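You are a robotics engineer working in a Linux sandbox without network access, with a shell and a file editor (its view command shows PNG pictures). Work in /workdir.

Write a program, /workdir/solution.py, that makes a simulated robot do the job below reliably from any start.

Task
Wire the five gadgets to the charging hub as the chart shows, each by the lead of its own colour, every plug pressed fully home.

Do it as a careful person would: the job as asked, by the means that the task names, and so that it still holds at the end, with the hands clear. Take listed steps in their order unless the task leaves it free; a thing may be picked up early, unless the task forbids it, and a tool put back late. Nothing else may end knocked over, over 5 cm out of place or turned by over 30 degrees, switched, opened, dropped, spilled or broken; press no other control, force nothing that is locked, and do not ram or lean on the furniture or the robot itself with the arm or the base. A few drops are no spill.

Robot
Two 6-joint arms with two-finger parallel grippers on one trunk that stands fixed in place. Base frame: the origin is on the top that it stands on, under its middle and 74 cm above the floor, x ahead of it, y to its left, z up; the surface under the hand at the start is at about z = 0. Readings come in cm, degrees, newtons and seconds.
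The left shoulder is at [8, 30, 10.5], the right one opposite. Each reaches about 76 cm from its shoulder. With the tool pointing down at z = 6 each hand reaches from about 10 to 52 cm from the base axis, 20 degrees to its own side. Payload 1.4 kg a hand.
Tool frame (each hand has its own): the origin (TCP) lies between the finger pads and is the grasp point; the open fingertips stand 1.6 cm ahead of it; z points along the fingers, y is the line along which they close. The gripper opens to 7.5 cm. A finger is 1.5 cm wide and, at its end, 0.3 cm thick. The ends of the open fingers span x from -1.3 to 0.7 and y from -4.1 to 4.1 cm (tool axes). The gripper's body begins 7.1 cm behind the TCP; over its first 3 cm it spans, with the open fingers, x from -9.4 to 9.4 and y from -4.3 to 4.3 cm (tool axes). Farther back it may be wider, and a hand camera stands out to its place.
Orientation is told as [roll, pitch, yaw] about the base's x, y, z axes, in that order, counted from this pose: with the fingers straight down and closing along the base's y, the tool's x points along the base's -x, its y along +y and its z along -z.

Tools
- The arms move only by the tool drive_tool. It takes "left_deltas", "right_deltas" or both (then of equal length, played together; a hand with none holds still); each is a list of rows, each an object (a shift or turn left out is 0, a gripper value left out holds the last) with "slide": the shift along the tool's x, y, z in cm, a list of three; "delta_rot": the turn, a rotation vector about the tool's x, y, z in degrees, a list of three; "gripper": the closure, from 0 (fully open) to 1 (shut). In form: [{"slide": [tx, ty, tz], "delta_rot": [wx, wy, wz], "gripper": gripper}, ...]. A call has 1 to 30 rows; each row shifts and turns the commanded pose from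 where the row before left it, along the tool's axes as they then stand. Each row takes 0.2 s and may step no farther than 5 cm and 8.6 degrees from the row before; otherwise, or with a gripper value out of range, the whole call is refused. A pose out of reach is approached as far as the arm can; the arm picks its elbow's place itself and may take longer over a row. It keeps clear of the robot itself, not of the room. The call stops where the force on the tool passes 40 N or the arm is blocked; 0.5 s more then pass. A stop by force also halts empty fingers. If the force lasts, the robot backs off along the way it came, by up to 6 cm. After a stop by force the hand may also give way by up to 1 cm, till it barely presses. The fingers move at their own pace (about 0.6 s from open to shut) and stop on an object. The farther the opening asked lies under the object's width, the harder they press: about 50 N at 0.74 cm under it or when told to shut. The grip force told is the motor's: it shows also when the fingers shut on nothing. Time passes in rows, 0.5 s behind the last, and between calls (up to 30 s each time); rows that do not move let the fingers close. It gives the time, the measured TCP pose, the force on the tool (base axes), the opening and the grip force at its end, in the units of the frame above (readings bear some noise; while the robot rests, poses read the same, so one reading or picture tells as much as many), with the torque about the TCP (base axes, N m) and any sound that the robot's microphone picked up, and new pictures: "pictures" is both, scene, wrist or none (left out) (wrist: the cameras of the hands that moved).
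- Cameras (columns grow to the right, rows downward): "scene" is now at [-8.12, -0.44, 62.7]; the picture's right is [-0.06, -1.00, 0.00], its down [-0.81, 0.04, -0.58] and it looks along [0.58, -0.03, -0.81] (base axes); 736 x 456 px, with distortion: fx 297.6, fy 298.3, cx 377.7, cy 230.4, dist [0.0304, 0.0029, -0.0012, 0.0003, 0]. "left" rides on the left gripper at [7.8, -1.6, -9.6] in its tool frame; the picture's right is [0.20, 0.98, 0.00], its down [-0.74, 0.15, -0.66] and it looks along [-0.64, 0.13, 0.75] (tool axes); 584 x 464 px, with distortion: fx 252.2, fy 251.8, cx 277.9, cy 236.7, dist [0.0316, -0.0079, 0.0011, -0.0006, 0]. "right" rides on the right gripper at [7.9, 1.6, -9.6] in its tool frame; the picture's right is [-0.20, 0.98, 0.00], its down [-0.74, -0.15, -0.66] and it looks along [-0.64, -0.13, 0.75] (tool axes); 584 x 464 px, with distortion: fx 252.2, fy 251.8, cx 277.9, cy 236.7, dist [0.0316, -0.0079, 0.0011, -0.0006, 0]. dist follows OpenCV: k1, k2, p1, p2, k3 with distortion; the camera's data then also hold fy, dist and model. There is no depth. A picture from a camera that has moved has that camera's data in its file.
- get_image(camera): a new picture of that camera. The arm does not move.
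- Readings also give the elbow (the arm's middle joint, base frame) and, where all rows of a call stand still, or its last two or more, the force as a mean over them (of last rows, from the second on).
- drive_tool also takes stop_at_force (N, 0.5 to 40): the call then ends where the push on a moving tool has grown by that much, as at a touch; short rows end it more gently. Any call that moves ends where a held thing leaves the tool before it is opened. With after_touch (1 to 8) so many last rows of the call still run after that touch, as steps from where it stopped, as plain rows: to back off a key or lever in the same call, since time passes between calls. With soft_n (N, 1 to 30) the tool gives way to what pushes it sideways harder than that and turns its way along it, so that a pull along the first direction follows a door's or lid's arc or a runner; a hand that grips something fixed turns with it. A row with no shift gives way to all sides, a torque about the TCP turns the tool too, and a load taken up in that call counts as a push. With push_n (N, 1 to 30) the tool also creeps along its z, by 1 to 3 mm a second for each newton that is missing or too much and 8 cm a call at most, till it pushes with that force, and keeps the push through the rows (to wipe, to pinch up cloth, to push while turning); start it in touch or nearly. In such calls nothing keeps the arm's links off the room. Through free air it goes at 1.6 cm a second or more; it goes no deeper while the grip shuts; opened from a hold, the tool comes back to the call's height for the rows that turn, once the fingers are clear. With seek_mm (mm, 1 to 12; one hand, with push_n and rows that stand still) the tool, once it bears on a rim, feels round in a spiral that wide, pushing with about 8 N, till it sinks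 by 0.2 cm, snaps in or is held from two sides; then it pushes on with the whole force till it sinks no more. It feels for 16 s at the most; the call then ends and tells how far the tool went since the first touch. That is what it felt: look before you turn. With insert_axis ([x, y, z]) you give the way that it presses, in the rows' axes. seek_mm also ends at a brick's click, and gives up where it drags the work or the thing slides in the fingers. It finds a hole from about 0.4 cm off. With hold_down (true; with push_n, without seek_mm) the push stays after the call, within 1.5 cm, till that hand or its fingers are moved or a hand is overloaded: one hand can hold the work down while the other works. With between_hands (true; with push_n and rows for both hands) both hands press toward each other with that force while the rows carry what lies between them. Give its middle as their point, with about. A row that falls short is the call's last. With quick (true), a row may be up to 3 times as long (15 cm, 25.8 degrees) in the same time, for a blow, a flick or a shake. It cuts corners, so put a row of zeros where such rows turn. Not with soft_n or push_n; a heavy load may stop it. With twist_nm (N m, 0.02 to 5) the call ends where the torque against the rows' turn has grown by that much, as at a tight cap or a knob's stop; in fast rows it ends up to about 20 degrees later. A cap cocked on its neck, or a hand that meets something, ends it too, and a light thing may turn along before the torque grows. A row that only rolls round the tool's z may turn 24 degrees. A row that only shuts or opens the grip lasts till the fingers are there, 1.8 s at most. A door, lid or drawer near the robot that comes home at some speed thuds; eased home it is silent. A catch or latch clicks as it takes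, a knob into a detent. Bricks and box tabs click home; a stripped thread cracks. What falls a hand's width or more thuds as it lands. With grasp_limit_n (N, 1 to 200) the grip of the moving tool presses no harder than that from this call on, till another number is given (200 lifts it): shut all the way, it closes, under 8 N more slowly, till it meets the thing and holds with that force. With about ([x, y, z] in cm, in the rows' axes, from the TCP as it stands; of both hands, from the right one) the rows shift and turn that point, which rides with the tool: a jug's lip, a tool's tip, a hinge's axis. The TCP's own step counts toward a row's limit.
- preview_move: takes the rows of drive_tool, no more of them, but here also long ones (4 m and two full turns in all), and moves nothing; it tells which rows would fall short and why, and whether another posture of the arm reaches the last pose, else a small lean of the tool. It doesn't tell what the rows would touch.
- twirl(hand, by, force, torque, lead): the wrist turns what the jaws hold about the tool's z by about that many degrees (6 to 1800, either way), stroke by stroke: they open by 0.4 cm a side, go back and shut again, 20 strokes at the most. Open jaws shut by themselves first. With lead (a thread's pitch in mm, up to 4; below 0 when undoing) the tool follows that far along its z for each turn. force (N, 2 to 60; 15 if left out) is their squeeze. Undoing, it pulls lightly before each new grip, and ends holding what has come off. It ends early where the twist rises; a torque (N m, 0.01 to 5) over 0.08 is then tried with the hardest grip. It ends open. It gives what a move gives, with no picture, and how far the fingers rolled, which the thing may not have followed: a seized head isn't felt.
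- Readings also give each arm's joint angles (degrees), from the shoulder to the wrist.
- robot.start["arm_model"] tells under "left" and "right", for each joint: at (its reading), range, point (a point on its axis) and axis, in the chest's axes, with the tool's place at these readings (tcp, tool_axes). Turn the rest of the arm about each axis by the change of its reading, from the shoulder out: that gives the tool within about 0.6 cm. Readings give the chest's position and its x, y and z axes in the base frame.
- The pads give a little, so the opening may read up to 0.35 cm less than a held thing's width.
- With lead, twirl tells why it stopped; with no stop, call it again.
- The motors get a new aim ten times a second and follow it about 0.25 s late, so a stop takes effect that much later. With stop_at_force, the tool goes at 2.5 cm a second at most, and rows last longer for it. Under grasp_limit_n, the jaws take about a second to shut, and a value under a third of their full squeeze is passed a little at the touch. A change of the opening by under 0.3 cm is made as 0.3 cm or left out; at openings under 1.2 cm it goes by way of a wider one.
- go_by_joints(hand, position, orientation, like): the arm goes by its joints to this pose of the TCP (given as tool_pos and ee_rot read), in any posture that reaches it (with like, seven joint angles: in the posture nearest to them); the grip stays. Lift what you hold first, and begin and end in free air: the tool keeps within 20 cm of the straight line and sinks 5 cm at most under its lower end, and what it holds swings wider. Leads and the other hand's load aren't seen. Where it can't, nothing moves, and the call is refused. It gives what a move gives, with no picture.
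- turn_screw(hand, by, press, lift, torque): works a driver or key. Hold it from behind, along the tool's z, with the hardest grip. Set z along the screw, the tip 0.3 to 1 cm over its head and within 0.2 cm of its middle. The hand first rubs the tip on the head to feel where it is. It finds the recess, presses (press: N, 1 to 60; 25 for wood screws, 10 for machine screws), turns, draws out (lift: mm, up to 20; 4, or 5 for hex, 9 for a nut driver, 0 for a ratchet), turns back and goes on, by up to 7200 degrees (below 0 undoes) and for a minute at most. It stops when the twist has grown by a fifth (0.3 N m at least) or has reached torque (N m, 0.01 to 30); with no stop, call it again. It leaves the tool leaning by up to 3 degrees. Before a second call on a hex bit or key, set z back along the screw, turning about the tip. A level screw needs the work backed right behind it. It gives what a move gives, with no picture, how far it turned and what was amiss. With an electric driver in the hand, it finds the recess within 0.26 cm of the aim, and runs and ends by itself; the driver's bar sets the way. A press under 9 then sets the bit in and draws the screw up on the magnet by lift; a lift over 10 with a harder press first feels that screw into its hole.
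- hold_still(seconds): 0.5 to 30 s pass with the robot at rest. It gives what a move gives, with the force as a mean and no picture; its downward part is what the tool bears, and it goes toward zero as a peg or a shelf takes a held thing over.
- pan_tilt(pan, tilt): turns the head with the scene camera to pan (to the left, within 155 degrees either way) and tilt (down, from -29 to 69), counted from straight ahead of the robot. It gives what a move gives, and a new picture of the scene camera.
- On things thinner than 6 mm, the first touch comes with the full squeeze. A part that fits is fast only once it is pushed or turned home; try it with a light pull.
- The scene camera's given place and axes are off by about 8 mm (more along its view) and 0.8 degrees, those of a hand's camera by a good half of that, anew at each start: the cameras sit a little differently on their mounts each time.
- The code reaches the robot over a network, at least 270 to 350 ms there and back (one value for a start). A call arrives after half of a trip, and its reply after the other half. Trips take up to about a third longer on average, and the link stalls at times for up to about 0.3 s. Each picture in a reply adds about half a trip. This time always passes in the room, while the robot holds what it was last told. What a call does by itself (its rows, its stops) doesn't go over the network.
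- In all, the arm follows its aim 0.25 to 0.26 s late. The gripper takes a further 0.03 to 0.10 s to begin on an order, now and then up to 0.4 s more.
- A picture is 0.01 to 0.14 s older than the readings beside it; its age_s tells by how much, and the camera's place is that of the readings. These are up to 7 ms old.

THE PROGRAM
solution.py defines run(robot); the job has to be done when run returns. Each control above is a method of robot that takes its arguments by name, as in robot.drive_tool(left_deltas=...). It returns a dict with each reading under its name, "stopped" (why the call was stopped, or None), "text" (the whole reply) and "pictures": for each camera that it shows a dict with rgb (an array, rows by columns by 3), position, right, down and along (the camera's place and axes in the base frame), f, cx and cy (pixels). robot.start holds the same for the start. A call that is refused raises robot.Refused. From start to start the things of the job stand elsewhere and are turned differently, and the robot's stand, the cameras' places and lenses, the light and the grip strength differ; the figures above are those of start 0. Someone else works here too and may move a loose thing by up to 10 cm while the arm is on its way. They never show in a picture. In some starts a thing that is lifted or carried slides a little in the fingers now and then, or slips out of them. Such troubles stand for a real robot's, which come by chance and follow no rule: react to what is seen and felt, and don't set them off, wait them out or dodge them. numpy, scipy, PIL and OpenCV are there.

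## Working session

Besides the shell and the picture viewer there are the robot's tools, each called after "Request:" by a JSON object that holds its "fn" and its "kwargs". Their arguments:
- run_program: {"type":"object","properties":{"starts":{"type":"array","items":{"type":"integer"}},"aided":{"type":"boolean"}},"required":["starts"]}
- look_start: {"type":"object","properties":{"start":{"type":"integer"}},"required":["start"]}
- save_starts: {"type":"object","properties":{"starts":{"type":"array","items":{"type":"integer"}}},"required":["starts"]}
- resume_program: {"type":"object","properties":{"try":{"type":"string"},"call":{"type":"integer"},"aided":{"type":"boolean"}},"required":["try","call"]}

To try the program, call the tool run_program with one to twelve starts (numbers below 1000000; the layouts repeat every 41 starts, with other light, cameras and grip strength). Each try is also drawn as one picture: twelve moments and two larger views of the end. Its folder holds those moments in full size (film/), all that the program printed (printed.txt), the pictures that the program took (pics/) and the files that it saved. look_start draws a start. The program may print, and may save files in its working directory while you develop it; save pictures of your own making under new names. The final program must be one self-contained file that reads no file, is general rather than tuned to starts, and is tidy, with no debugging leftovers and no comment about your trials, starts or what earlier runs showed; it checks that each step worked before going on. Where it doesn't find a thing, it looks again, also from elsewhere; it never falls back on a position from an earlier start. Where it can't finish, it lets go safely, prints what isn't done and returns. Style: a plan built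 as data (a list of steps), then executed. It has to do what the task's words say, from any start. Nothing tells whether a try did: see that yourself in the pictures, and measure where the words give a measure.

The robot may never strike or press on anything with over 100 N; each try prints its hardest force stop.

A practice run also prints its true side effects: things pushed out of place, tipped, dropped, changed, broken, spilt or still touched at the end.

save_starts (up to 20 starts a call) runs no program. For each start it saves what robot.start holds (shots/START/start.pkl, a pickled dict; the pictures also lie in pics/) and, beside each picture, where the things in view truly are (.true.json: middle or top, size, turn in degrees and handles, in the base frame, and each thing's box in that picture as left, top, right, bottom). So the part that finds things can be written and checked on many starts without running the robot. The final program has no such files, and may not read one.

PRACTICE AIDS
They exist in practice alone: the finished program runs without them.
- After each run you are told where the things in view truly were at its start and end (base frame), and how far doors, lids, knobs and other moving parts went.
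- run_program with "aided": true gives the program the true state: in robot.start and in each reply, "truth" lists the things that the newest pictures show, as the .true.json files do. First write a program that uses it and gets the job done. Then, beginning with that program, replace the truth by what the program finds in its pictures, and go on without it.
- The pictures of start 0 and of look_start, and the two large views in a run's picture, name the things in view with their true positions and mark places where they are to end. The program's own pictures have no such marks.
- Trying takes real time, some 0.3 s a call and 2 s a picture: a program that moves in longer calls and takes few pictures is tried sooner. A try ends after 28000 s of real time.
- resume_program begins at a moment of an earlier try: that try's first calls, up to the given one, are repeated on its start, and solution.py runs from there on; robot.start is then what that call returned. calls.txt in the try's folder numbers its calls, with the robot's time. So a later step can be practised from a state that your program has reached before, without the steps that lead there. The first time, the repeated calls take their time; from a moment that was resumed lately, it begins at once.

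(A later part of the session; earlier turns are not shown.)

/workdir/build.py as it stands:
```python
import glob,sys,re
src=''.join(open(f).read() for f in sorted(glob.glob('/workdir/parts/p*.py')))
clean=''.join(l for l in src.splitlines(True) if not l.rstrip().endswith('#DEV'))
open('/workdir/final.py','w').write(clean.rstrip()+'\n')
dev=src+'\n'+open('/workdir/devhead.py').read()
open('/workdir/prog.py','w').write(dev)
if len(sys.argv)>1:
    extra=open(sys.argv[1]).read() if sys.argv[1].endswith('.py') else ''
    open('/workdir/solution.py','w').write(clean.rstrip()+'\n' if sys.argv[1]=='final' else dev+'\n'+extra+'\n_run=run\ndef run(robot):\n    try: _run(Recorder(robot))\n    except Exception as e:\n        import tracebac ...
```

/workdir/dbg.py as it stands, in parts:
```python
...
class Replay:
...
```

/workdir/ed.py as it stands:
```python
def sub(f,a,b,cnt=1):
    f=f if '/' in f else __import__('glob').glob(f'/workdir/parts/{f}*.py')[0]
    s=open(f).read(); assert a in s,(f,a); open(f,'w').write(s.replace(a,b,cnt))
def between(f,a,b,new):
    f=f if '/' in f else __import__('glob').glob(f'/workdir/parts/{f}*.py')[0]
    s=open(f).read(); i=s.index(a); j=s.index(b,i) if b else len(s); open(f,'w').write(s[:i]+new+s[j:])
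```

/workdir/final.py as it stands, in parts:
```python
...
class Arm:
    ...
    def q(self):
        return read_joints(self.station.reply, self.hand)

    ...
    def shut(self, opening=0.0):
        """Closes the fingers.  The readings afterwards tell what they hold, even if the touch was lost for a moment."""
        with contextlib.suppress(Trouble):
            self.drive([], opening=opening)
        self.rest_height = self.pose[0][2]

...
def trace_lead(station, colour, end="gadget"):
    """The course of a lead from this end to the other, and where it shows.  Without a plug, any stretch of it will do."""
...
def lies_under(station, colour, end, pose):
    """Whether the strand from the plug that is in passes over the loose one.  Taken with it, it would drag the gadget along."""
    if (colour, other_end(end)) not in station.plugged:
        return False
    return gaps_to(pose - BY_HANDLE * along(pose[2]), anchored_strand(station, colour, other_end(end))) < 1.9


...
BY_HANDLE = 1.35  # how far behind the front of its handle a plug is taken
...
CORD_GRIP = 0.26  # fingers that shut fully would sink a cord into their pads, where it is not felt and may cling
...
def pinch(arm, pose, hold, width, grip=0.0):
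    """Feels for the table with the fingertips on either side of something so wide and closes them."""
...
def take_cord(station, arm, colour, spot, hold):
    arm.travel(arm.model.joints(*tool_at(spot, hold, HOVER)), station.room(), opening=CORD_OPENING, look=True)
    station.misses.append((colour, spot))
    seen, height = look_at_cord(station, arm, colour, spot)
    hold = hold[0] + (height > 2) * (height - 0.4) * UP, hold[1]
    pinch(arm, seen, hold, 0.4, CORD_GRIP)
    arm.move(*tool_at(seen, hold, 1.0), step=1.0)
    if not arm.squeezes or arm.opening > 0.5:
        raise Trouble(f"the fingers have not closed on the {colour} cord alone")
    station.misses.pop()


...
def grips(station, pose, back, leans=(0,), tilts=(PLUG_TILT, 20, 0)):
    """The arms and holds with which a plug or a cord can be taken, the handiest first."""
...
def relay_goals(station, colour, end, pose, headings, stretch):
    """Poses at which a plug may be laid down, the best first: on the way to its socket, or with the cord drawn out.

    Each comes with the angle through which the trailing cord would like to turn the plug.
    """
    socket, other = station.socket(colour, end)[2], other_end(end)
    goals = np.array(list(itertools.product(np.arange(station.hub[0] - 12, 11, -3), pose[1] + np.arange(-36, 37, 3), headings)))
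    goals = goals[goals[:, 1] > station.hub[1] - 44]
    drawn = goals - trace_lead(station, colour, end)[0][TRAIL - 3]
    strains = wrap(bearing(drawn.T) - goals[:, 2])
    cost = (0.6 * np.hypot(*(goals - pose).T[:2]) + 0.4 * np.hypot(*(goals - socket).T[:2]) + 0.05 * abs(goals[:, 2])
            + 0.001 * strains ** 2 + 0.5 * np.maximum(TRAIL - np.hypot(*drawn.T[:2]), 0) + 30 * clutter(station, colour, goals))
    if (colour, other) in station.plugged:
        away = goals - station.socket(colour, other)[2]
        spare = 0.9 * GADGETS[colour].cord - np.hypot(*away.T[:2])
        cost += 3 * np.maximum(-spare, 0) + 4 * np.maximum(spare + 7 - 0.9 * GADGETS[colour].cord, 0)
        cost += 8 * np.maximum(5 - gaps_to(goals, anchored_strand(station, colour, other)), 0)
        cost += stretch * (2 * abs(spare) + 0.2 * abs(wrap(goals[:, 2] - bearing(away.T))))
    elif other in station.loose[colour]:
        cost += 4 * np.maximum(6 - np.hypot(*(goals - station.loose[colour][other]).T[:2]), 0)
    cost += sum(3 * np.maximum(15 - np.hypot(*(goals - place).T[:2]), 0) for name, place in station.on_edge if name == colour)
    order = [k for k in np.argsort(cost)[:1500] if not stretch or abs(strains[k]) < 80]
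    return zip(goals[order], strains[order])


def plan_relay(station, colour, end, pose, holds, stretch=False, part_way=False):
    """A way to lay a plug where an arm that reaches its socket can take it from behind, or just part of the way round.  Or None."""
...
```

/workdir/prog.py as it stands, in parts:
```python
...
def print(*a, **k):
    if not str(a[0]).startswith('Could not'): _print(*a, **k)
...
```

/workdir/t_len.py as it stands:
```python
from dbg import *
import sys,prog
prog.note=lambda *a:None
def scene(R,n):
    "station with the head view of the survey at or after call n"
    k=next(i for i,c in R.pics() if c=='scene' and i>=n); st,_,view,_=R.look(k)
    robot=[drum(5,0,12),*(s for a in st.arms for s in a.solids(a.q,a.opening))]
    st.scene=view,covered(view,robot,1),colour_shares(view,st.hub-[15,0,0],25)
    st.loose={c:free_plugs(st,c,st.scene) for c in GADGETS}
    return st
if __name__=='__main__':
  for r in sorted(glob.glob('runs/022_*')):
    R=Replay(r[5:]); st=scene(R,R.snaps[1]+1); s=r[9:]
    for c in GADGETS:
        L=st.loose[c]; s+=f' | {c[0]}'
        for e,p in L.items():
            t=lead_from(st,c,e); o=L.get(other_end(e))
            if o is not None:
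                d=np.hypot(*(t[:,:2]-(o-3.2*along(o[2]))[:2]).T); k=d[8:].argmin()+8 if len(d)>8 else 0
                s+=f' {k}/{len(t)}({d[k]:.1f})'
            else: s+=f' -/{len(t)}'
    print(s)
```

```bash
cd /workdir && cat parts/p7_gadgets.py; grep -c "held thing left" runs/0{30,32,41,49,54}*/log.txt | grep -v ":0"
```

```text
# ---------------------------------------------------------------- standing the gadgets against the rail

# From the hub outward on either side: each gadget, and how far from the hub's middle it may stand.
ROWS = {1: (("blue", 20.0), ("red", 30.5)), -1: (("white", 21.0), ("yellow", 30.5), ("green", 40.5))}
# How each may be taken: the thickness between the fingers, the height of the TCP, the hand's headings and its tilts.
FROM_ABOVE = (90, -90), (0, 15, 30, 42)
FROM_ROUND = (0, 15, -15, 30, -30, 45, -45, 60, -60, 75, -75, 90, -90), (65,)
HOLDS = {"red": [(6.0, 6.4, *FROM_ABOVE)],
         "white": [(6.5, 8.9, *FROM_ABOVE)],
         "blue": [(5.5, 12.9, (0,), (65, 50)), (0.7, 13.3, *FROM_ABOVE)],  # its handle, by the ends or by the sides
         "yellow": [(6.2, 7.4, *FROM_ROUND)],
         "green": [(6.6, 7.4, *FROM_ROUND)]}
FARTHEST_SOCKET = 73.4  # to the side
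LIFT = 1.8
PUSH_TILT = 45
FINGER_FRONT = np.array([-1.3, 0, 1.6])
FINGER_HEEL = np.array([0.7, 0, 1.6])


def face_middle(body, pose):
    return placed(np.array([-body.depth / 2, 0, 0]), pose)


def squared_y(body, pose):
    """Where a gadget comes to stand when a push on its face has turned it square."""
    return 0.7 * face_middle(body, pose)[1] + 0.3 * pose[1]


def slots(station):
    """A place at the rail for each gadget: within reach of its lead and of an arm, and as near as can be to where it stands."""
    places = {}
    for side, row in ROWS.items():
        edge = HUB.width / 2 + HUB_TAB
        too_far = max(side * station.hub[1] + row[-1][1] - FARTHEST_SOCKET, 0)
        for colour, farthest in row:
            body = GADGETS[colour]
            out = side * (squared_y(body, station.gadgets[colour]) - station.hub[1])
            out = max(min(out, farthest - too_far), edge + 0.7 + body.width / 2)
            places[colour] = np.array([rail_x(station.hub) - body.depth / 2, station.hub[1] + side * out, 0])
            edge = out + body.width / 2
    return places


def stands_at(station, colour, slot, leeway=1.0):
    """Whether a gadget stands in its slot.  Once it has been pushed there, that counts for more than the head's measure."""
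    leeway += 0.6 * min(station.pushes[colour], 2)
    return (abs(station.gadgets[colour] - slot) < leeway * np.array([0.5, 0.8, 2.5])).all()


def outline_points(body, pose, heights=(0, 5.8)):
    corners = body_hull(body, pose)[[0, 2, 6, 4]]
    return np.vstack([np.linspace(a, b, 5, endpoint=False) + z * UP
                      for a, b in zip(corners, np.roll(corners, -1, 0)) for z in heights])


def room_for(station, colour, pose):
    """The gap that a gadget would have to the other gadgets and the hub at this pose."""
    points = outline_points(GADGETS[colour], pose)
    hub = (*station.hub, HUB.depth / 2, HUB.width / 2 + HUB_TAB + 0.2, HUB.height)
    return Room.gaps(np.c_[points, np.zeros(len(points))], (hub, *station.room(without=[colour]).boxes[2:])).min()


def tool_at(pose, hold, rise=0.0):
    """The tool's pose for a hold, which is given in the frame of a thing at this pose."""
    return placed(hold[0], pose) + rise * UP, rz(pose[2]) @ hold[1]


def drawn_back(pose, by):
    return pose[0] - by * pose[1][:, 2], pose[1]


def gadget_holds(colour):
    for thickness, height, headings, tilts in HOLDS[colour]:
        for tilt, heading in itertools.product(tilts, headings):
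            yield (height * UP - (0.008 if colour == "blue" else 0.015) * tilt * along(heading), aim(heading, tilt)), thickness


def way_out(arm, pose, room, opening):
    """The nearest pose, back from a grip and maybe with the wrist eased, at which the open hand is clear of the room."""
    for by, ease in itertools.product((5, 7, 9, 11), (0, 10, 20)):
        place, axes = drawn_back(pose, by)
        clear = place, turn(-ease * along(bearing(place - arm_base(arm.hand)) + 90)) @ axes
        if arm.reaches([clear], room, 0.8, opening):
            return clear
    return None


def plan_carry(station, colour, goal):
    """How a gadget can be carried to a goal: the arm, the hold, its thickness, the first and last pose and the path.  Or None."""
    pose, body, room = station.gadgets[colour], GADGETS[colour], station.room(without=[colour])
    for (hold, thickness), arm in itertools.product(gadget_holds(colour), station.arms):
        opening = min(OPENING, thickness + 3)
        taken, put = tool_at(pose, hold), tool_at(goal, hold)
        if not arm.reaches([drawn_back(taken, 3), taken, put, backed_off(put, 3.5)], room, 0.3, opening):
            continue
        ends = [way_out(arm, tool_at(place, hold), replace(room, boxes=(*room.boxes, box_round(body, place))), opening)
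                for place in (pose, goal)]
        if all(ends):
            points = (outline_points(body, (0, 0, 0), (0, 5.8, min(body.height, 12))) - hold[0]) @ hold[1]
            loaded = replace(room, load=tuple(np.c_[points, np.zeros(len(points))]))
            path = arm.level_route(tool_at(pose, hold, LIFT), tool_at(goal, hold, LIFT), loaded, thickness, (0, RAIL_HEIGHT))
            if path:
                return arm, hold, thickness, *ends, path
    return None


def check_gadget(station, arm, colour):
    """Makes sure with the hand's camera that a gadget still stands there; gives its place as seen."""
    pose = station.gadgets[colour]
    view, hidden = arm.look()
    others = [(HUB, station.hub), *((GADGETS[name], place) for name, place in station.gadgets.items())]
    nearer = [body_hull(body, place) for body, place in others if distance(place, view.position) < distance(pose, view.position) - 3]
    hidden = hidden | covered(view, nearer + [rail_solid(station.hub, 1.0)] * bool(pose[0] > rail_x(station.hub)))
    values = evidence(colour_shares(view, pose, 20), colour) * ~hidden
    outline, solids = Outline(view, values), GADGETS[colour].solids
    if colour == "white" and view.position[2] > 14:  # in the shade, a white side takes on the table's colour
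        solids = [top_of(solid) for solid in solids]
    seen = (covered(view, [placed(solid, pose) for solid in solids]) & ~hidden).sum() + 1
    place, share = best_fit(lambda p: sum(outline.total(placed(solid, (*p, pose[2]))) for solid in solids) / seen
                            - 0.05 * distance(p, pose) ** 2, pose[:2], (0.7, 0.7))
    note("check_gadget", colour, place - pose[:2], round(share, 2), seen)  #DEV
    if seen < 500 or share > 0.25 and distance(place, pose) < 1.8:
        return np.array([*place, pose[2]])
    if was_missed(station, GADGETS[colour].name, pose):  # the head has looked again and still sees it there
        return pose
    station.misses.append((GADGETS[colour].name, pose))
    raise Trouble(f"the {GADGETS[colour].name} is no longer where it was")


def put_down(arm, put, after, opening):
    """Sets a gadget down, backs off and feels whether the hand is empty.  A lid may jam between the open fingers."""
    for _ in range(3):
        arm.move(*put, push=(0 * UP, FINGER_HEEL), step=0.6)
        arm.open(opening)
        arm.move(put[0] - 0.4 * UP, put[1], push=(0 * UP, FINGER_HEEL), step=0.6)
        arm.move(*backed_off(put, 3.5), step=0.8)
        arm.move(*after, step=2.0)
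        arm.shut(opening - 1)
        if not arm.squeezes:
            return
    raise Trouble(f"a gadget sticks in the {arm.hand} hand")


def carry_gadget(station, colour, goal, arm, hold, thickness, before, after, path):
    pose, opening = station.gadgets[colour], min(OPENING, thickness + 3)
    taken = tool_at(pose, hold)
    arm.travel(arm.model.joints(*before), station.room(), opening=opening, look=True)
    seen = check_gadget(station, arm, colour)
    if colour not in station.measured:
        across = taken[1][:, 1]
        taken = taken[0] + across * ((seen - pose) @ across), taken[1]
    arm.settle(*drawn_back(taken, 3), within=0.15, step=1.5)
    arm.move(*taken, step=1.0)
    arm.shut()
    note("gadget width", arm.opening, arm.pose[0] - taken[0])  #DEV
    if abs(arm.opening - thickness) > 0.6:
        raise Trouble(f"the {GADGETS[colour].name} was missed")
    middle = (5 * UP - hold[0]) @ hold[1]
    weight = 3.0
    for _ in range(3):
        arm.move(taken[0] + LIFT * UP, taken[1], push=(weight * UP, middle), step=1.0)
        weight = np.clip(arm.exerted(UP, middle), 0, 14)
        note("weight", weight, arm.pose[0] - taken[0])  #DEV
    arm.follow(path, push=(weight * UP, middle), step=1.5)
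    if arm.opening < thickness - 0.6:
        raise Trouble(f"the {GADGETS[colour].name} has slipped")
    station.gadgets[colour], station.pushes[colour] = goal, 0
    put_down(arm, tool_at(goal, hold), after, opening)


def pushing_pose(x, y, rise=0.0):
    """The tool's pose with the front of its fingertips at this place."""
    axes = aim(0, PUSH_TILT)
    return np.array([x, y, 2.7 + rise]) - axes @ FINGER_FRONT, axes


def plan_push(station, colour, slot, leeway):
    """An arm that can push a gadget straight back into its slot, and the place to begin at, or None."""
    pose, body = station.gadgets[colour], GADGETS[colour]
    if abs(squared_y(body, pose) - slot[1]) > 0.4 * leeway ** 2 or abs(pose[2]) > 18 * leeway or pose[0] > slot[0] + 1:
        return None
    if min(room_for(station, colour, place) for place in np.linspace(pose, slot, 6)) < -0.3 * leeway ** 2:
        return None
    start = np.array([body_hull(body, pose)[:, 0].min() - 2, face_middle(body, pose)[1]])
    poses = [pushing_pose(*start - [1, 0], 5), *(pushing_pose(*place) for place in np.linspace(start, face_middle(body, slot)[:2], 4))]
    for arm in sorted(station.arms, key=lambda arm: distance(arm_base(arm.hand), slot)):
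        if arm.reaches(poses, station.room(without=[colour]), 0.1, 4.5):
            return arm, start
    return None


def push_gadget(station, colour, slot, arm, start):
    """Pushes a gadget with two fingertips till its back lies flat against the rail."""
    body = GADGETS[colour]
    x, y, _ = face_middle(body, slot)
    arm.travel(arm.model.joints(*pushing_pose(*start - [1, 0], 5)), station.room(), opening=min(body.width - 2.8, 6.5), look=True)
    check_gadget(station, arm, colour)
    arm.move(*pushing_pose(*start))
    arm.move(*pushing_pose(x, y), push=(0 * UP, FINGER_FRONT), step=0.7)
    arm.move(*pushing_pose(x, y), push=(9 * along(0), FINGER_FRONT), step=0.5, still=1)
    note("pushed", arm.pose[0] - pushing_pose(x, y)[0], arm.exerted(along(0), FINGER_FRONT))  #DEV
    station.gadgets[colour] = slot
    station.pushes[colour] += 1
    arm.follow(arm.straight(pushing_pose(x - 4, y, 1)) + [arm.model.joints(*pushing_pose(x - 5, y, 4))])


def astray(station, places):
    """The gadgets that are not in their slots.  One that has its plug counts only if it stands well out from the rail."""
    return [colour for colour, place in places.items() if not stands_at(station, colour, place)
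            and ((colour, "gadget") not in station.plugged or station.gadgets[colour][0] < place[0] - 4)]


def next_push(station, places, leeway=1.0):
    """A gadget that can be pushed into its slot, the slot and the plan.  Or None."""
    for colour in astray(station, places):
        plan = plan_push(station, colour, places[colour], leeway)
        if plan:
            return colour, places[colour], *plan
    return None


def next_carry(station, places):
    """A gadget that can be set down before its slot, the nearer the better, that goal and the plan.  Or None.

    One that is lifted over the rail hangs askew, so it rather comes down well away from the rail and from its neighbour.
    """
    choices = [(colour, (-3, 3 * np.sign(places[colour][1] - station.hub[1]), heading)) for heading in (0, -12, 12)
               for colour in astray(station, places) if station.gadgets[colour][0] > rail_x(station.hub)]
    choices += [(colour, (-gap, 0, 0)) for gap in (1, 4, 11, 15) for colour in astray(station, places)]
    for colour, offset in choices:
        pose, goal = station.gadgets[colour], places[colour] + offset
        in_line = abs(squared_y(GADGETS[colour], pose) - goal[1]) < 0.4 and abs(pose[2]) < 4
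        if room_for(station, colour, goal) > 0.2 and not (in_line and goal[0] - 5 < pose[0] < places[colour][0] + 1):
            plan = plan_carry(station, colour, goal)
            if plan:
                return colour, goal, *plan
    return None


def stand_gadgets(station, colours):
    """Stands gadgets square against the rail, so that the rail takes the push of their plugs."""
    clearings, moves = 0, dict.fromkeys(GADGETS, 0)
    while max(moves.values()) < 6:
        survey_plugs(station)
        places = {colour: place for colour, place in slots(station).items() if colour in colours}
        note("slots", places)  #DEV
        if not astray(station, places):
            return
        push = next_push(station, places)
        carry = None if push else next_carry(station, places)
        if carry:
            colour, goal = carry[:2]
            if clearings < 4 and clear_way(station, [box_round(GADGETS[colour], place) for place in (goal, places[colour])]):
                clearings += 1
                continue
            note("CARRY", colour, station.gadgets[colour], goal, carry[2].hand, carry[3][1][:, 2])  #DEV
            carry_gadget(station, *carry)
            moves[colour] += 1
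        push = push or next_push(station, places, 1.0 if carry else 2.2)
        if not (push or carry):
            break
        while push:
            note("PUSH", push[0], station.gadgets[push[0]], push[1], push[2].hand)  #DEV
            push_gadget(station, *push)
            moves[push[0]] += 1
            push = next_push(station, places)
    raise Trouble("the gadgets do not stand against the rail")
runs/030_start183/log.txt:99
runs/030_start184/log.txt:50
runs/030_start185/log.txt:27
runs/030_start186/log.txt:3
runs/030_start189/log.txt:25
runs/030_start192/log.txt:26
runs/030_start194/log.txt:53
runs/030_start197/log.txt:40
runs/030_start200/log.txt:36
runs/030_start201/log.txt:6
runs/030_start222/log.txt:20
runs/032_start245/log.txt:3
runs/041_start313/log.txt:6
runs/049_start330/log.txt:16
runs/049_start331/log.txt:7
runs/049_start334/log.txt:2
runs/049_start343/log.txt:8
runs/049_start345/log.txt:14
runs/049_start357/log.txt:2
runs/049_start364/log.txt:2
runs/054_start377/log.txt:2
runs/054_start383/log.txt:2
runs/054_start393/log.txt:5
runs/054_start396/log.txt:2
runs/054_start400/log.txt:2
runs/054_start403/log.txt:3
runs/054_start407/log.txt:3
```

```bash
cd /workdir && cat > e1.py <<'EOF'
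from ed import *
sub('p8a', '''    order = [k for k in np.argsort(cost)[:1500] if not stretch or abs(strains[k]) < 80]
''', '''    order = [k for k in np.argsort(cost)[:1500] if abs(strains[k]) < (80 if stretch else 110)]
''')
sub('p8a', '''    pinch(arm, seen, hold, 0.4, CORD_GRIP)
''', '''    pinch(arm, seen, hold, 0.4, CORD_GRIP)
    if arm.opening > CORD_GRIP + 0.07 and not arm.squeezes:
        arm.shut(CORD_GRIP - 0.06)
''')
EOF
python3 e1.py && python3 build.py dev && cat > t_x.py <<'EOF'
from t_len import *
for r,n,c,e in (('054_start396',313,'red','hub'),('054_start396',436,'red','hub'),('054_start400',267,'red','gadget'),('054_start400',284,'red','gadget')):
    st=scene(Replay(r),n); pose=st.loose[c][e]
    holds=list(itertools.islice(grips(st,pose,BY_HANDLE,(0,9,-9)),8))
    p=plan_relay(st,c,e,pose,holds); q=plan_relay(st,c,e,pose,holds,part_way=True)
    print(r,n,pose,len(holds),p and p[3],q and q[3],trace_lead(st,c,e)[0][9].round(0),lies_under(st,c,e,pose))
EOF
python3 t_x.py
```

```text
054_start396 313 [  33.1    29.77 -100.72] 8 [ 35.26   5.77 -75.  ] [ 35.26   8.77 -45.72] [42. 35.  7.] True
054_start396 436 [  33.08   29.74 -103.4 ] 8 [ 32.26   8.74 -60.  ] [ 32.26  20.74 -48.4 ] [42. 35.  5.] True
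054_start400 267 [ 36.85  33.55 116.62] 6 None [32.24 27.55 61.62] [ 42.  23. 279.] False
054_start400 284 [ 31.02   2.31 140.57] 8 [  32.24   -0.69 -105.  ] [35.24 20.31 70.57] [ 37.   6. 429.] False
```

```bash
cd /workdir && cat parts/p0_head.py parts/p1_kin.py parts/p6_station.py; sed -n 1,60p parts/p5_motion.py
```

```text
"""Wires five gadgets to a charging hub as the wall chart shows.

The head camera finds the chart, the hub, the gadgets and the plugs.  Both arms are calibrated
against what their own cameras see.  The gadgets are stood against the rail behind them, which
takes the push, and every plug is then picked up, lined up with its socket by the hand's camera
and pressed until it snaps home.  Lengths are in cm, angles in degrees, forces in newtons.
"""
import contextlib
import functools
import itertools
import re
from dataclasses import dataclass, replace

import cv2
import numpy as np
from PIL import Image, ImageDraw, ImageFont
from scipy.optimize import least_squares, minimize
from scipy.spatial.transform import Rotation


class Trouble(Exception):
    """A step did not work; it may be tried again after a new look."""


# ---------------------------------------------------------------- kinematics

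SIDE = {"left": 1.0, "right": -1.0}
SHOULDER, UPPER_ARM, FOREARM, CRANK, WRIST = 2.0, 26.4, 24.5, 6.0, 7.4
TCP_FROM_WRIST = np.array([4.4, 0.0, 16.6])
JOINT_LOW = np.array([-145, -84, 6, -85, -85, -115.0])
JOINT_HIGH = np.array([145, 114, 170, 86, 85, 115.0])
STIFFNESS = np.radians([8000, 8000, 8000, 1000, 1000, 1000.0])  # N cm per degree
DOWN = np.diag([-1.0, 1.0, -1.0])
UP = np.array([0.0, 0.0, 1.0])


def rx(angle):
    c, s = np.cos(np.radians(angle)), np.sin(np.radians(angle))
    return np.array([[1, 0, 0], [0, c, -s], [0, s, c]])


def ry(angle):
    c, s = np.cos(np.radians(angle)), np.sin(np.radians(angle))
    return np.array([[c, 0, s], [0, 1, 0], [-s, 0, c]])


def rz(angle):
    c, s = np.cos(np.radians(angle)), np.sin(np.radians(angle))
    return np.array([[c, -s, 0], [s, c, 0], [0, 0, 1]])


def turn(vector):
    return cv2.Rodrigues(np.radians(np.asarray(vector, float)))[0]


def turn_vector(matrix):
    return Rotation.from_matrix(matrix).as_rotvec(degrees=True)


def wrap(angle):
    return (angle + 180) % 360 - 180


def along(heading):
    return rz(heading)[:, 0]


def bearing(vector):
    return np.degrees(np.arctan2(vector[1], vector[0]))


def distance(a, b):
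    """Distance on the table."""
    return np.hypot(a[0] - b[0], a[1] - b[1])


def aim(heading, tilt):
    """Tool axes with the fingers raised by tilt from straight down toward the heading."""
    return rz(heading) @ ry(-tilt) @ DOWN


def tilt_of(axes):
    return np.degrees(np.arctan2(-axes[2, 0], -axes[2, 2]))


def arm_base(hand):
    return np.array([6.0, 30.0 * SIDE[hand], 10.5])


def arm_links(hand, q):
    """The arm's corner points from the shoulder to the wrist, and the tool's axes."""
    axes = rz(q[0])
    shoulder = arm_base(hand) + axes[:, 0] * SHOULDER
    axes = axes @ ry(q[1])
    elbow = shoulder + axes[:, 2] * UPPER_ARM
    axes = axes @ ry(q[2])
    crank = elbow - axes[:, 0] * CRANK
    forearm_end = crank + axes[:, 2] * FOREARM
    axes = axes @ ry(q[3])
    wrist = forearm_end + axes[:, 2] * WRIST
    return np.array([shoulder, elbow, crank, forearm_end, wrist]), axes @ rx(q[4]) @ rz(q[5])


def forward(hand, q):
    points, axes = arm_links(hand, q)
    return points[-1] + axes @ TCP_FROM_WRIST, axes


def inverse(hand, position, axes):
    """Joint angles for a tool pose with the wrist ahead of the arm's base, or None."""
    wrist = position - axes @ TCP_FROM_WRIST - arm_base(hand)
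    swing = bearing(wrist)
    m = rz(-swing) @ axes
    pitch = (np.degrees(np.arctan2(m[0, 2], m[2, 2])) + 60) % 360 - 60
    out = np.hypot(wrist[0], wrist[1]) - SHOULDER - WRIST * np.sin(np.radians(pitch))
    up = wrist[2] - WRIST * np.cos(np.radians(pitch))
    lower = np.hypot(FOREARM, CRANK)
    cosine = (out ** 2 + up ** 2 - UPPER_ARM ** 2 - lower ** 2) / (2 * UPPER_ARM * lower)
    if abs(cosine) > 0.97:
        return None
    bend = np.arccos(cosine)
    shoulder = np.degrees(np.arctan2(out, up) - np.arctan2(lower * np.sin(bend), UPPER_ARM + lower * cosine))
    elbow = np.degrees(bend + np.arctan2(CRANK, FOREARM))
    return np.array([swing, shoulder, elbow, pitch - shoulder - elbow,
                     np.degrees(np.arcsin(np.clip(-m[1, 2], -1, 1))), np.degrees(np.arctan2(m[1, 0], m[1, 1]))])


def read_joints(reply, hand):
    j, s = reply[hand + "_joint angles"], SIDE[hand]
    return np.array([-s * j[0], j[1], j[3], j[4], -s * (j[5] - 90), -s * j[6]])


def read_pose(reply, hand):
    axes = Rotation.from_euler("xyz", reply[hand + "_ee_rot"], degrees=True).as_matrix() @ DOWN
    return np.array(reply[hand + "_tool_pos"], float), axes


class ArmModel:
    """Maps an arm's joint readings to where its tool and its camera truly are."""

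    # joint zeros, camera turn, camera shift, base shift, base tilt
    SPREAD = np.array([2.0] * 3 + [3.0] * 3 + [0.4] * 3 + [0.3] * 3 + [0.8] * 3 + [0.7] * 2)

    def __init__(self, hand, start):
        self.hand = hand
        self.errors = np.zeros(len(self.SPREAD))
        position, axes = read_pose(start, hand)
        view = View(start["pictures"][hand])
        self.mount = axes.T @ (view.position - position), axes.T @ view.axes

    def base(self):
        tilt = turn([*self.errors[15:17], 0])
        return arm_base(self.hand) + self.errors[12:15] - tilt @ arm_base(self.hand), tilt

    def tool(self, q):
        shift, tilt = self.base()
        position, axes = forward(self.hand, q + self.errors[:6])
        return shift + tilt @ position, tilt @ axes

    def links(self, q):
        shift, tilt = self.base()
        points, axes = arm_links(self.hand, q + self.errors[:6])
        return shift + points @ tilt.T, tilt @ axes

    def camera_in_tool(self):
        return self.mount[0] + self.errors[9:12], turn(self.errors[6:9]) @ self.mount[1]

    def camera(self, q):
        position, axes = self.tool(q)
        offset, camera_axes = self.camera_in_tool()
        return position + axes @ offset, axes @ camera_axes

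    def joints(self, position, axes):
        """The readings at which the tool truly has this pose, or None if it is out of reach."""
        shift, tilt = self.base()
        q = inverse(self.hand, tilt.T @ (position - shift), tilt.T @ axes)
        if q is None:
            return None
        q = q - self.errors[:6]
        return q if (q > JOINT_LOW).all() and (q < JOINT_HIGH).all() else None

    def lead_for_force(self, q, force, point):
        """How far each joint must be told beyond q to push with this force at this point of the tool."""
        poses = [self.tool(q + nudge) for nudge in np.vstack([np.zeros(6), 0.01 * np.eye(6)])]
        places = np.array([position + axes @ point for position, axes in poses])
        return (places[1:] - places[0]) @ force / np.radians(0.01) / STIFFNESS


class HeadModel:
    """Corrects the given place of the head camera for how it sits on its mount."""

    SPREAD = np.array([0.7] * 3 + [0.6, 0.6, 1.0])

    def __init__(self):
        self.errors = np.zeros(len(self.SPREAD))

    def camera(self, picture):
        view = View(picture)
        return view.position + view.axes @ self.errors[3:], view.axes @ turn(self.errors[:3])


# ---------------------------------------------------------------- the robot and what it knows

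# Calibration poses: (swing from the hub's bearing, reach, height, heading against the swing, tilt).
TOUR = [(0, 26, 27, 0, 30), (-25, 32, 23, 35, 28), (0, 38, 23, 0, 22), (20, 33, 23, -35, 28), (10, 26, 20, -15, 35),
        (18, 24, 11, -45, 38), (0, 23, 9, 0, 42), (0, 23, 14, 0, 12), (-22, 24, 11, 45, 38), (-12, 28, 21, -15, 35),
        (8, 30, 31, 15, 48)]


class Station:
    def __init__(self, robot):
        self.robot, self.reply = robot, robot.start
        self.arms = [Arm(self, hand) for hand in SIDE]
        self.head = HeadModel()
        self.snaps, self.pops = 0, 0  # how often a plug was heard to go home and to come loose
        self.hub, self.wall, self.ports = None, None, None
        self.gadgets = {}  # colour -> pose
        self.measured = set()  # the gadgets whose pose was read off their lettering
        self.pushes = dict.fromkeys(GADGETS, 0)  # how often each was pushed against the rail
        self.plugged = []  # (colour, end), where the end is "hub" or "gadget"
        self.stuck = []  # those among them that have not snapped, but would not come out either
        self.identified = {}  # colour -> (end, place) of a plug that the fingers have told from the other by its width
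        self.misses = []  # (a lead's colour or a gadget's name, place) where a hand has failed to find it
        self.on_edge = []  # (colour, place) where a plug that stands on edge has been tried
        self.on_top = None  # the lead that was laid out last
        self.second_look = None  # (colour, where the head saw it, its pose from close by) of a plug on which the cameras differ
        self.loose = {}  # colour -> end -> pose of the plugs that lie on the table
        self.scene = None

    def call(self, name, **arguments):
        try:
            self.reply = getattr(self.robot, name)(**arguments)
        except self.robot.Refused as refusal:
            raise Trouble(f"the robot refused {name}: {refusal}") from refusal
        heard = " ".join(re.findall(r"heard: (.*)", self.reply["text"]))
        self.snaps, self.pops = self.snaps + heard.count("snap"), self.pops + heard.count("pop")
        return self.reply

    @property
    def all_home(self):
        """Every plug that goes home snaps and every one that comes loose pops: as many as were plugged in must be home."""
        return self.snaps - self.pops >= len(self.plugged)

    def other(self, arm):
        return self.arms[arm is self.arms[0]]

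    def room(self, without=(), grow=0.0, **options):
        """The obstacles as they stand now, but for the gadgets of these colours."""
        rail = rail_x(self.hub)
        boxes = [box_round(HUB, self.hub, grow),
                 (rail + 0.5, self.hub[1], 0, 0.5 + grow, 50, RAIL_HEIGHT + grow),
                 (rail + 29, self.hub[1], 0, 5, 150, 100)]
        boxes += [(rail + front + 10, self.hub[1] - 4, 0, 10 + grow, 23 + grow, top) for front, top in ((4, 14), (9, 24), (14, 42))]
        boxes += [box_round(GADGETS[colour], pose, grow) for colour, pose in self.gadgets.items() if colour not in without]
        return Room(tuple(boxes), self.wall - grow, **options)

    def head_view(self, pan, tilt):
        picture = self.call("pan_tilt", pan=float(pan), tilt=float(tilt))["pictures"]["scene"]
        return View(picture, self.head.camera(picture))

    def pan_to_hub(self):
        return bearing([self.hub[0] - 4, self.hub[1] - 4])

    def fold_arms(self):
        """Lifts both hands straight out from between the things and parks them."""
        for arm in self.arms:
            arm.drive([arm.q + [0, -20, 5, 0, 0, 0], READY])
            arm.fold()

    def find_hub(self):
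        for pan in (self.reply["head pan, tilt"][0], 15, 45, -15):
            view = self.head_view(pan, 55)
            shares = colour_shares(view, view.on_level(view.lens[:2, 2], 0)[0], 30)
            self.hub = find_body(view, evidence(shares, "dark"), HUB, (35, 60), (-25, 65))
            if self.hub is not None:
                shift, fit = face_shift([(view, np.zeros(view.rgb.shape[:2], bool))], HUB_TOP, self.hub, 7, 7)
                self.hub += shift * (fit > 0.5)
                self.wall = find_wall(view, shares, self.hub)
                return
        raise Trouble("the hub is nowhere to be seen")

    def read_chart(self):
        for swing, tilt in ((0, 30), (-12, 22), (12, 35)):
            view = self.head_view(self.pan_to_hub() + swing, tilt)
            self.ports = read_chart(view, colour_shares(view, self.hub, 30), self.hub)
            if self.ports:
                return
        raise Trouble("the chart cannot be read")

    def look_round(self, swing=0, tilt=55):
        """A head view, the pixels that the robot hides in it, and its colours."""
        view = self.head_view(self.pan_to_hub() + swing, tilt)
        robot = [drum(5, 0, 12), *(solid for arm in self.arms for solid in arm.solids(arm.q, arm.opening))]
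        return view, covered(view, robot, 1), colour_shares(view, self.hub - [15, 0, 0], 25)

    def standing_before(self, pose):
        """The solids of the gadgets that may hide a thing at this pose from the head."""
        return [placed(solid, place) for colour, place in self.gadgets.items() if place[0] < pose[0] - 4
                for solid in GADGETS[colour].solids]

    def survey(self):
        """Parks the arms and finds the gadgets with the head camera."""
        for arm in self.arms:
            arm.park(self.room())
        snap(self)  #DEV
        for swing, tilt in ((0, 55), (-20, 48), (20, 48)):
            self.scene = view, hidden, shares = self.look_round(swing, tilt)
            guesses = {colour: find_gadget(view, shares, colour, self.hub) for colour in GADGETS}
            if all(guesses.values()):
                break
        self.gadgets.update({colour: poses[0] for colour, poses in guesses.items() if poses})
        if len(self.gadgets) < len(GADGETS):
            raise Trouble("a gadget is nowhere to be seen")
        self.measured = set()
        for colour, pose in self.gadgets.items():
            unseen = hidden | covered(view, self.standing_before(pose))
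            best = 0.3  # enough to tell the face from a blank side
            for guess in guesses[colour] or [pose]:
                exact, fit = locate(view, unseen, GADGETS[colour], guess)
                note("  gadget", colour, exact, round(fit, 2), guess - exact)  #DEV
                if fit > best:
                    self.gadgets[colour], best = exact if fit > 0.45 else guess, fit
                if best > 0.58:
                    break
            if best > 0.45:
                self.measured.add(colour)

    def calibrate(self):
        """Shows each hand's camera the scene from many postures and fits the arms' errors to the pictures."""
        self.survey()
        room = self.room(grow=2.5, floor=2.5)
        pictures = [self.head_view(self.pan_to_hub() + swing, tilt).picture for swing, tilt in ((-20, 57), (0, 35), (15, 55))]
        shots = [(self.head, picture, picture) for picture in pictures]
        for arm in self.arms:
            toward = np.clip(bearing(self.hub - arm_base(arm.hand)), -48, 48)
            for swing, reach, height, heading, tilt in TOUR:
                place = arm_base(arm.hand) * [1, 1, 0] + reach * along(toward + swing)
                goals = [arm.model.joints(place + (height + rise) * UP, aim(toward + swing + heading, tilt))
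                         for rise in (0, 5, 10)]
                goals = [q for q in goals if q is not None and room.clearance(arm, q, OPENING) > 1.5]
                if goals:
                    arm.travel(goals[0], room, look=True)
                    shots.append((arm.model, arm.q, arm.look()[0].picture))
            arm.park(room)
        agreeing = calibrate(shots)
        note("calibrated", agreeing, *(m.errors for m in (self.head, *(a.model for a in self.arms))))  #DEV
        for arm in self.arms:
            if sum(count > 40 for count, shot in zip(agreeing, shots) if shot[0] is arm.model) < 5:
                raise Trouble(f"too few pictures of the {arm.hand} hand agree")
        views = [View(picture, model.camera(at)) for model, at, picture in shots]
        looks = [(view, np.zeros(view.rgb.shape[:2], bool)) for view in views if view.position[2] > 22]
        shift, fit = face_shift(looks, HUB_TOP, self.hub, 7, 7)
        note("hub", self.hub + shift, shift, fit)  #DEV
        if fit < 0.25:
            raise Trouble("the hub's lettering cannot be made out")
        self.hub, self.wall = self.hub + shift, self.wall + shift[1]

    def let_go(self):
        """Sets down whatever a hand holds and lifts the hand clear."""
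        for arm in self.arms:
            if not arm.parked and self.hub is not None:
                with contextlib.suppress(Trouble):
                    arm.let_go(self.room(floor=-5))

    def socket(self, colour, end):
        """The body that takes this end of a lead, its pose, and the socket's place."""
        if end == "hub":
            body, pose, offset = HUB, self.hub, PORT_OFFSETS[self.ports[colour]]
        else:
            body, pose, offset = GADGETS[colour], self.gadgets[colour], 0
        return body, pose, placed(np.array([-body.depth / 2, offset, SOCKET_HEIGHT]), pose)

# ---------------------------------------------------------------- moving the arms

PARKED = np.array([0, -35, 70, 28, 0, 0.0])  # reared up, out of the head camera's way
READY = np.array([0, -20, 85, 70, 0, 0.0])
OPENING = 7.5
FRICTION = np.array([0.42, 0.6, 0.7, 0.62, 0.55, 0.52])  # the lead that a joint needs to move at all
LINK_RADII = (4.0, 4.8, 3.6, 4.0)
# The hand as balls (x, y, z, radius) in the tool's axes; a finger's y counts outward from its pad.
FINGER = np.array([(0.7, 0.1, 1.6, 0), (-1.3, 0.1, 1.6, 0), (-2.2, 0.4, -0.5, 0), (-3.6, 0.6, -2.6, 0), (-6, 0.8, -4.8, 0),
                   (0.7, 0, -1.5, 0), (0.7, 1.6, -1.7, 0), (0.7, 3.2, -5, 0), (-3, 3, -6, 0)])
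PALM = np.array([(x, y, z, 0) for x in (-9.4, -6, -2.7, 0.6) for y in (-4.3, -1.5, 1.5, 4.3) for z in (-7.1, -10)]
                + [(-4.4, 0, -12, 3.3), (-4.4, 0, -15.5, 3.3), (3.5, 0, -12, 1.2)])
BALL = np.array([v / np.linalg.norm(v) for v in itertools.product((-1, 0, 1), repeat=3) if any(v)])
TRUNK = (0, 0, 0, 4.5, 4.5, 70)
ARM_BASES = [(x, 30 * side, 0, *size) for side in (1, -1) for x, *size in ((7, 6, 6, 15.5), (6, 5.3, 11.5, 6))]


@dataclass(frozen=True)
class Room:
    """What a moving arm has to keep clear of."""
    boxes: tuple  # (x, y, heading, half depth, half width, height), standing on the table
    wall: float
    floor: float = 0.0
    load: tuple = ()  # balls in the tool's axes for what the hand holds

    @staticmethod
    def gaps(balls, boxes):
        boxes = np.array(boxes, float)
        offset = balls[:, None, :2] - boxes[:, :2]
        cosine, sine = np.cos(np.radians(boxes[:, 2])), np.sin(np.radians(boxes[:, 2]))
        beyond = np.stack([abs(offset[..., 0] * cosine + offset[..., 1] * sine) - boxes[:, 3],
                           abs(offset[..., 1] * cosine - offset[..., 0] * sine) - boxes[:, 4],
                           balls[:, None, 2] - boxes[:, 5]])
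        return np.linalg.norm(np.maximum(beyond, 0), axis=0) + np.minimum(beyond.max(0), 0) - balls[:, 3:]

    def clearance(self, arm, q, opening):
        corners, axes = arm.model.links(q)
        hand = np.vstack([(FINGER + [0, opening / 2, 0, 0]) * [1, side, 1, 1] for side in (1, -1)]
                         + [PALM, [*arm.model.mount[0], 1.8], *self.load])
        hand[:, :3] = corners[-1] + (hand[:, :3] + TCP_FROM_WRIST) @ axes.T
        links = np.vstack([np.c_[np.linspace(a, b, count), np.full(count, radius)]
                           for a, b, radius, count in zip(corners, corners[1:], LINK_RADII, (6, 2, 7, 3))])
        outward = np.cross(corners[-1] - corners[-2], along(q[0] + 90)) / WRIST
        balls = np.vstack([hand, links[3:], [*corners[-1] + 5.3 * outward, 3.8]])  # the last is the wrist's motor
        own_arm = np.linalg.norm(hand[:, None, :3] - links[:5, :3], axis=2) - hand[:, 3:] - links[:5, 3]
        body = min(self.gaps(balls, [TRUNK]).min(), self.gaps(hand, ARM_BASES).min(), own_arm.min()) - arm.shyness
        return min(self.gaps(balls, self.boxes).min(), body,
                   (self.wall - balls[:, 1] - balls[:, 3]).min(), (balls[:, 2] - balls[:, 3]).min() - self.floor)


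def box_round(body, pose, grow=0.0):
    return (*pose, body.depth / 2 + grow, body.width / 2 + grow, body.height + grow)


def backed_off(pose, by):
    """The tool's pose so far back from a grip.  A flat hand goes level: rising, it would catch under a lid."""
    position, axes = pose
    return position - by * (along(bearing(axes[:, 2])) if tilt_of(axes) > 60 else axes[:, 2]), axes
```

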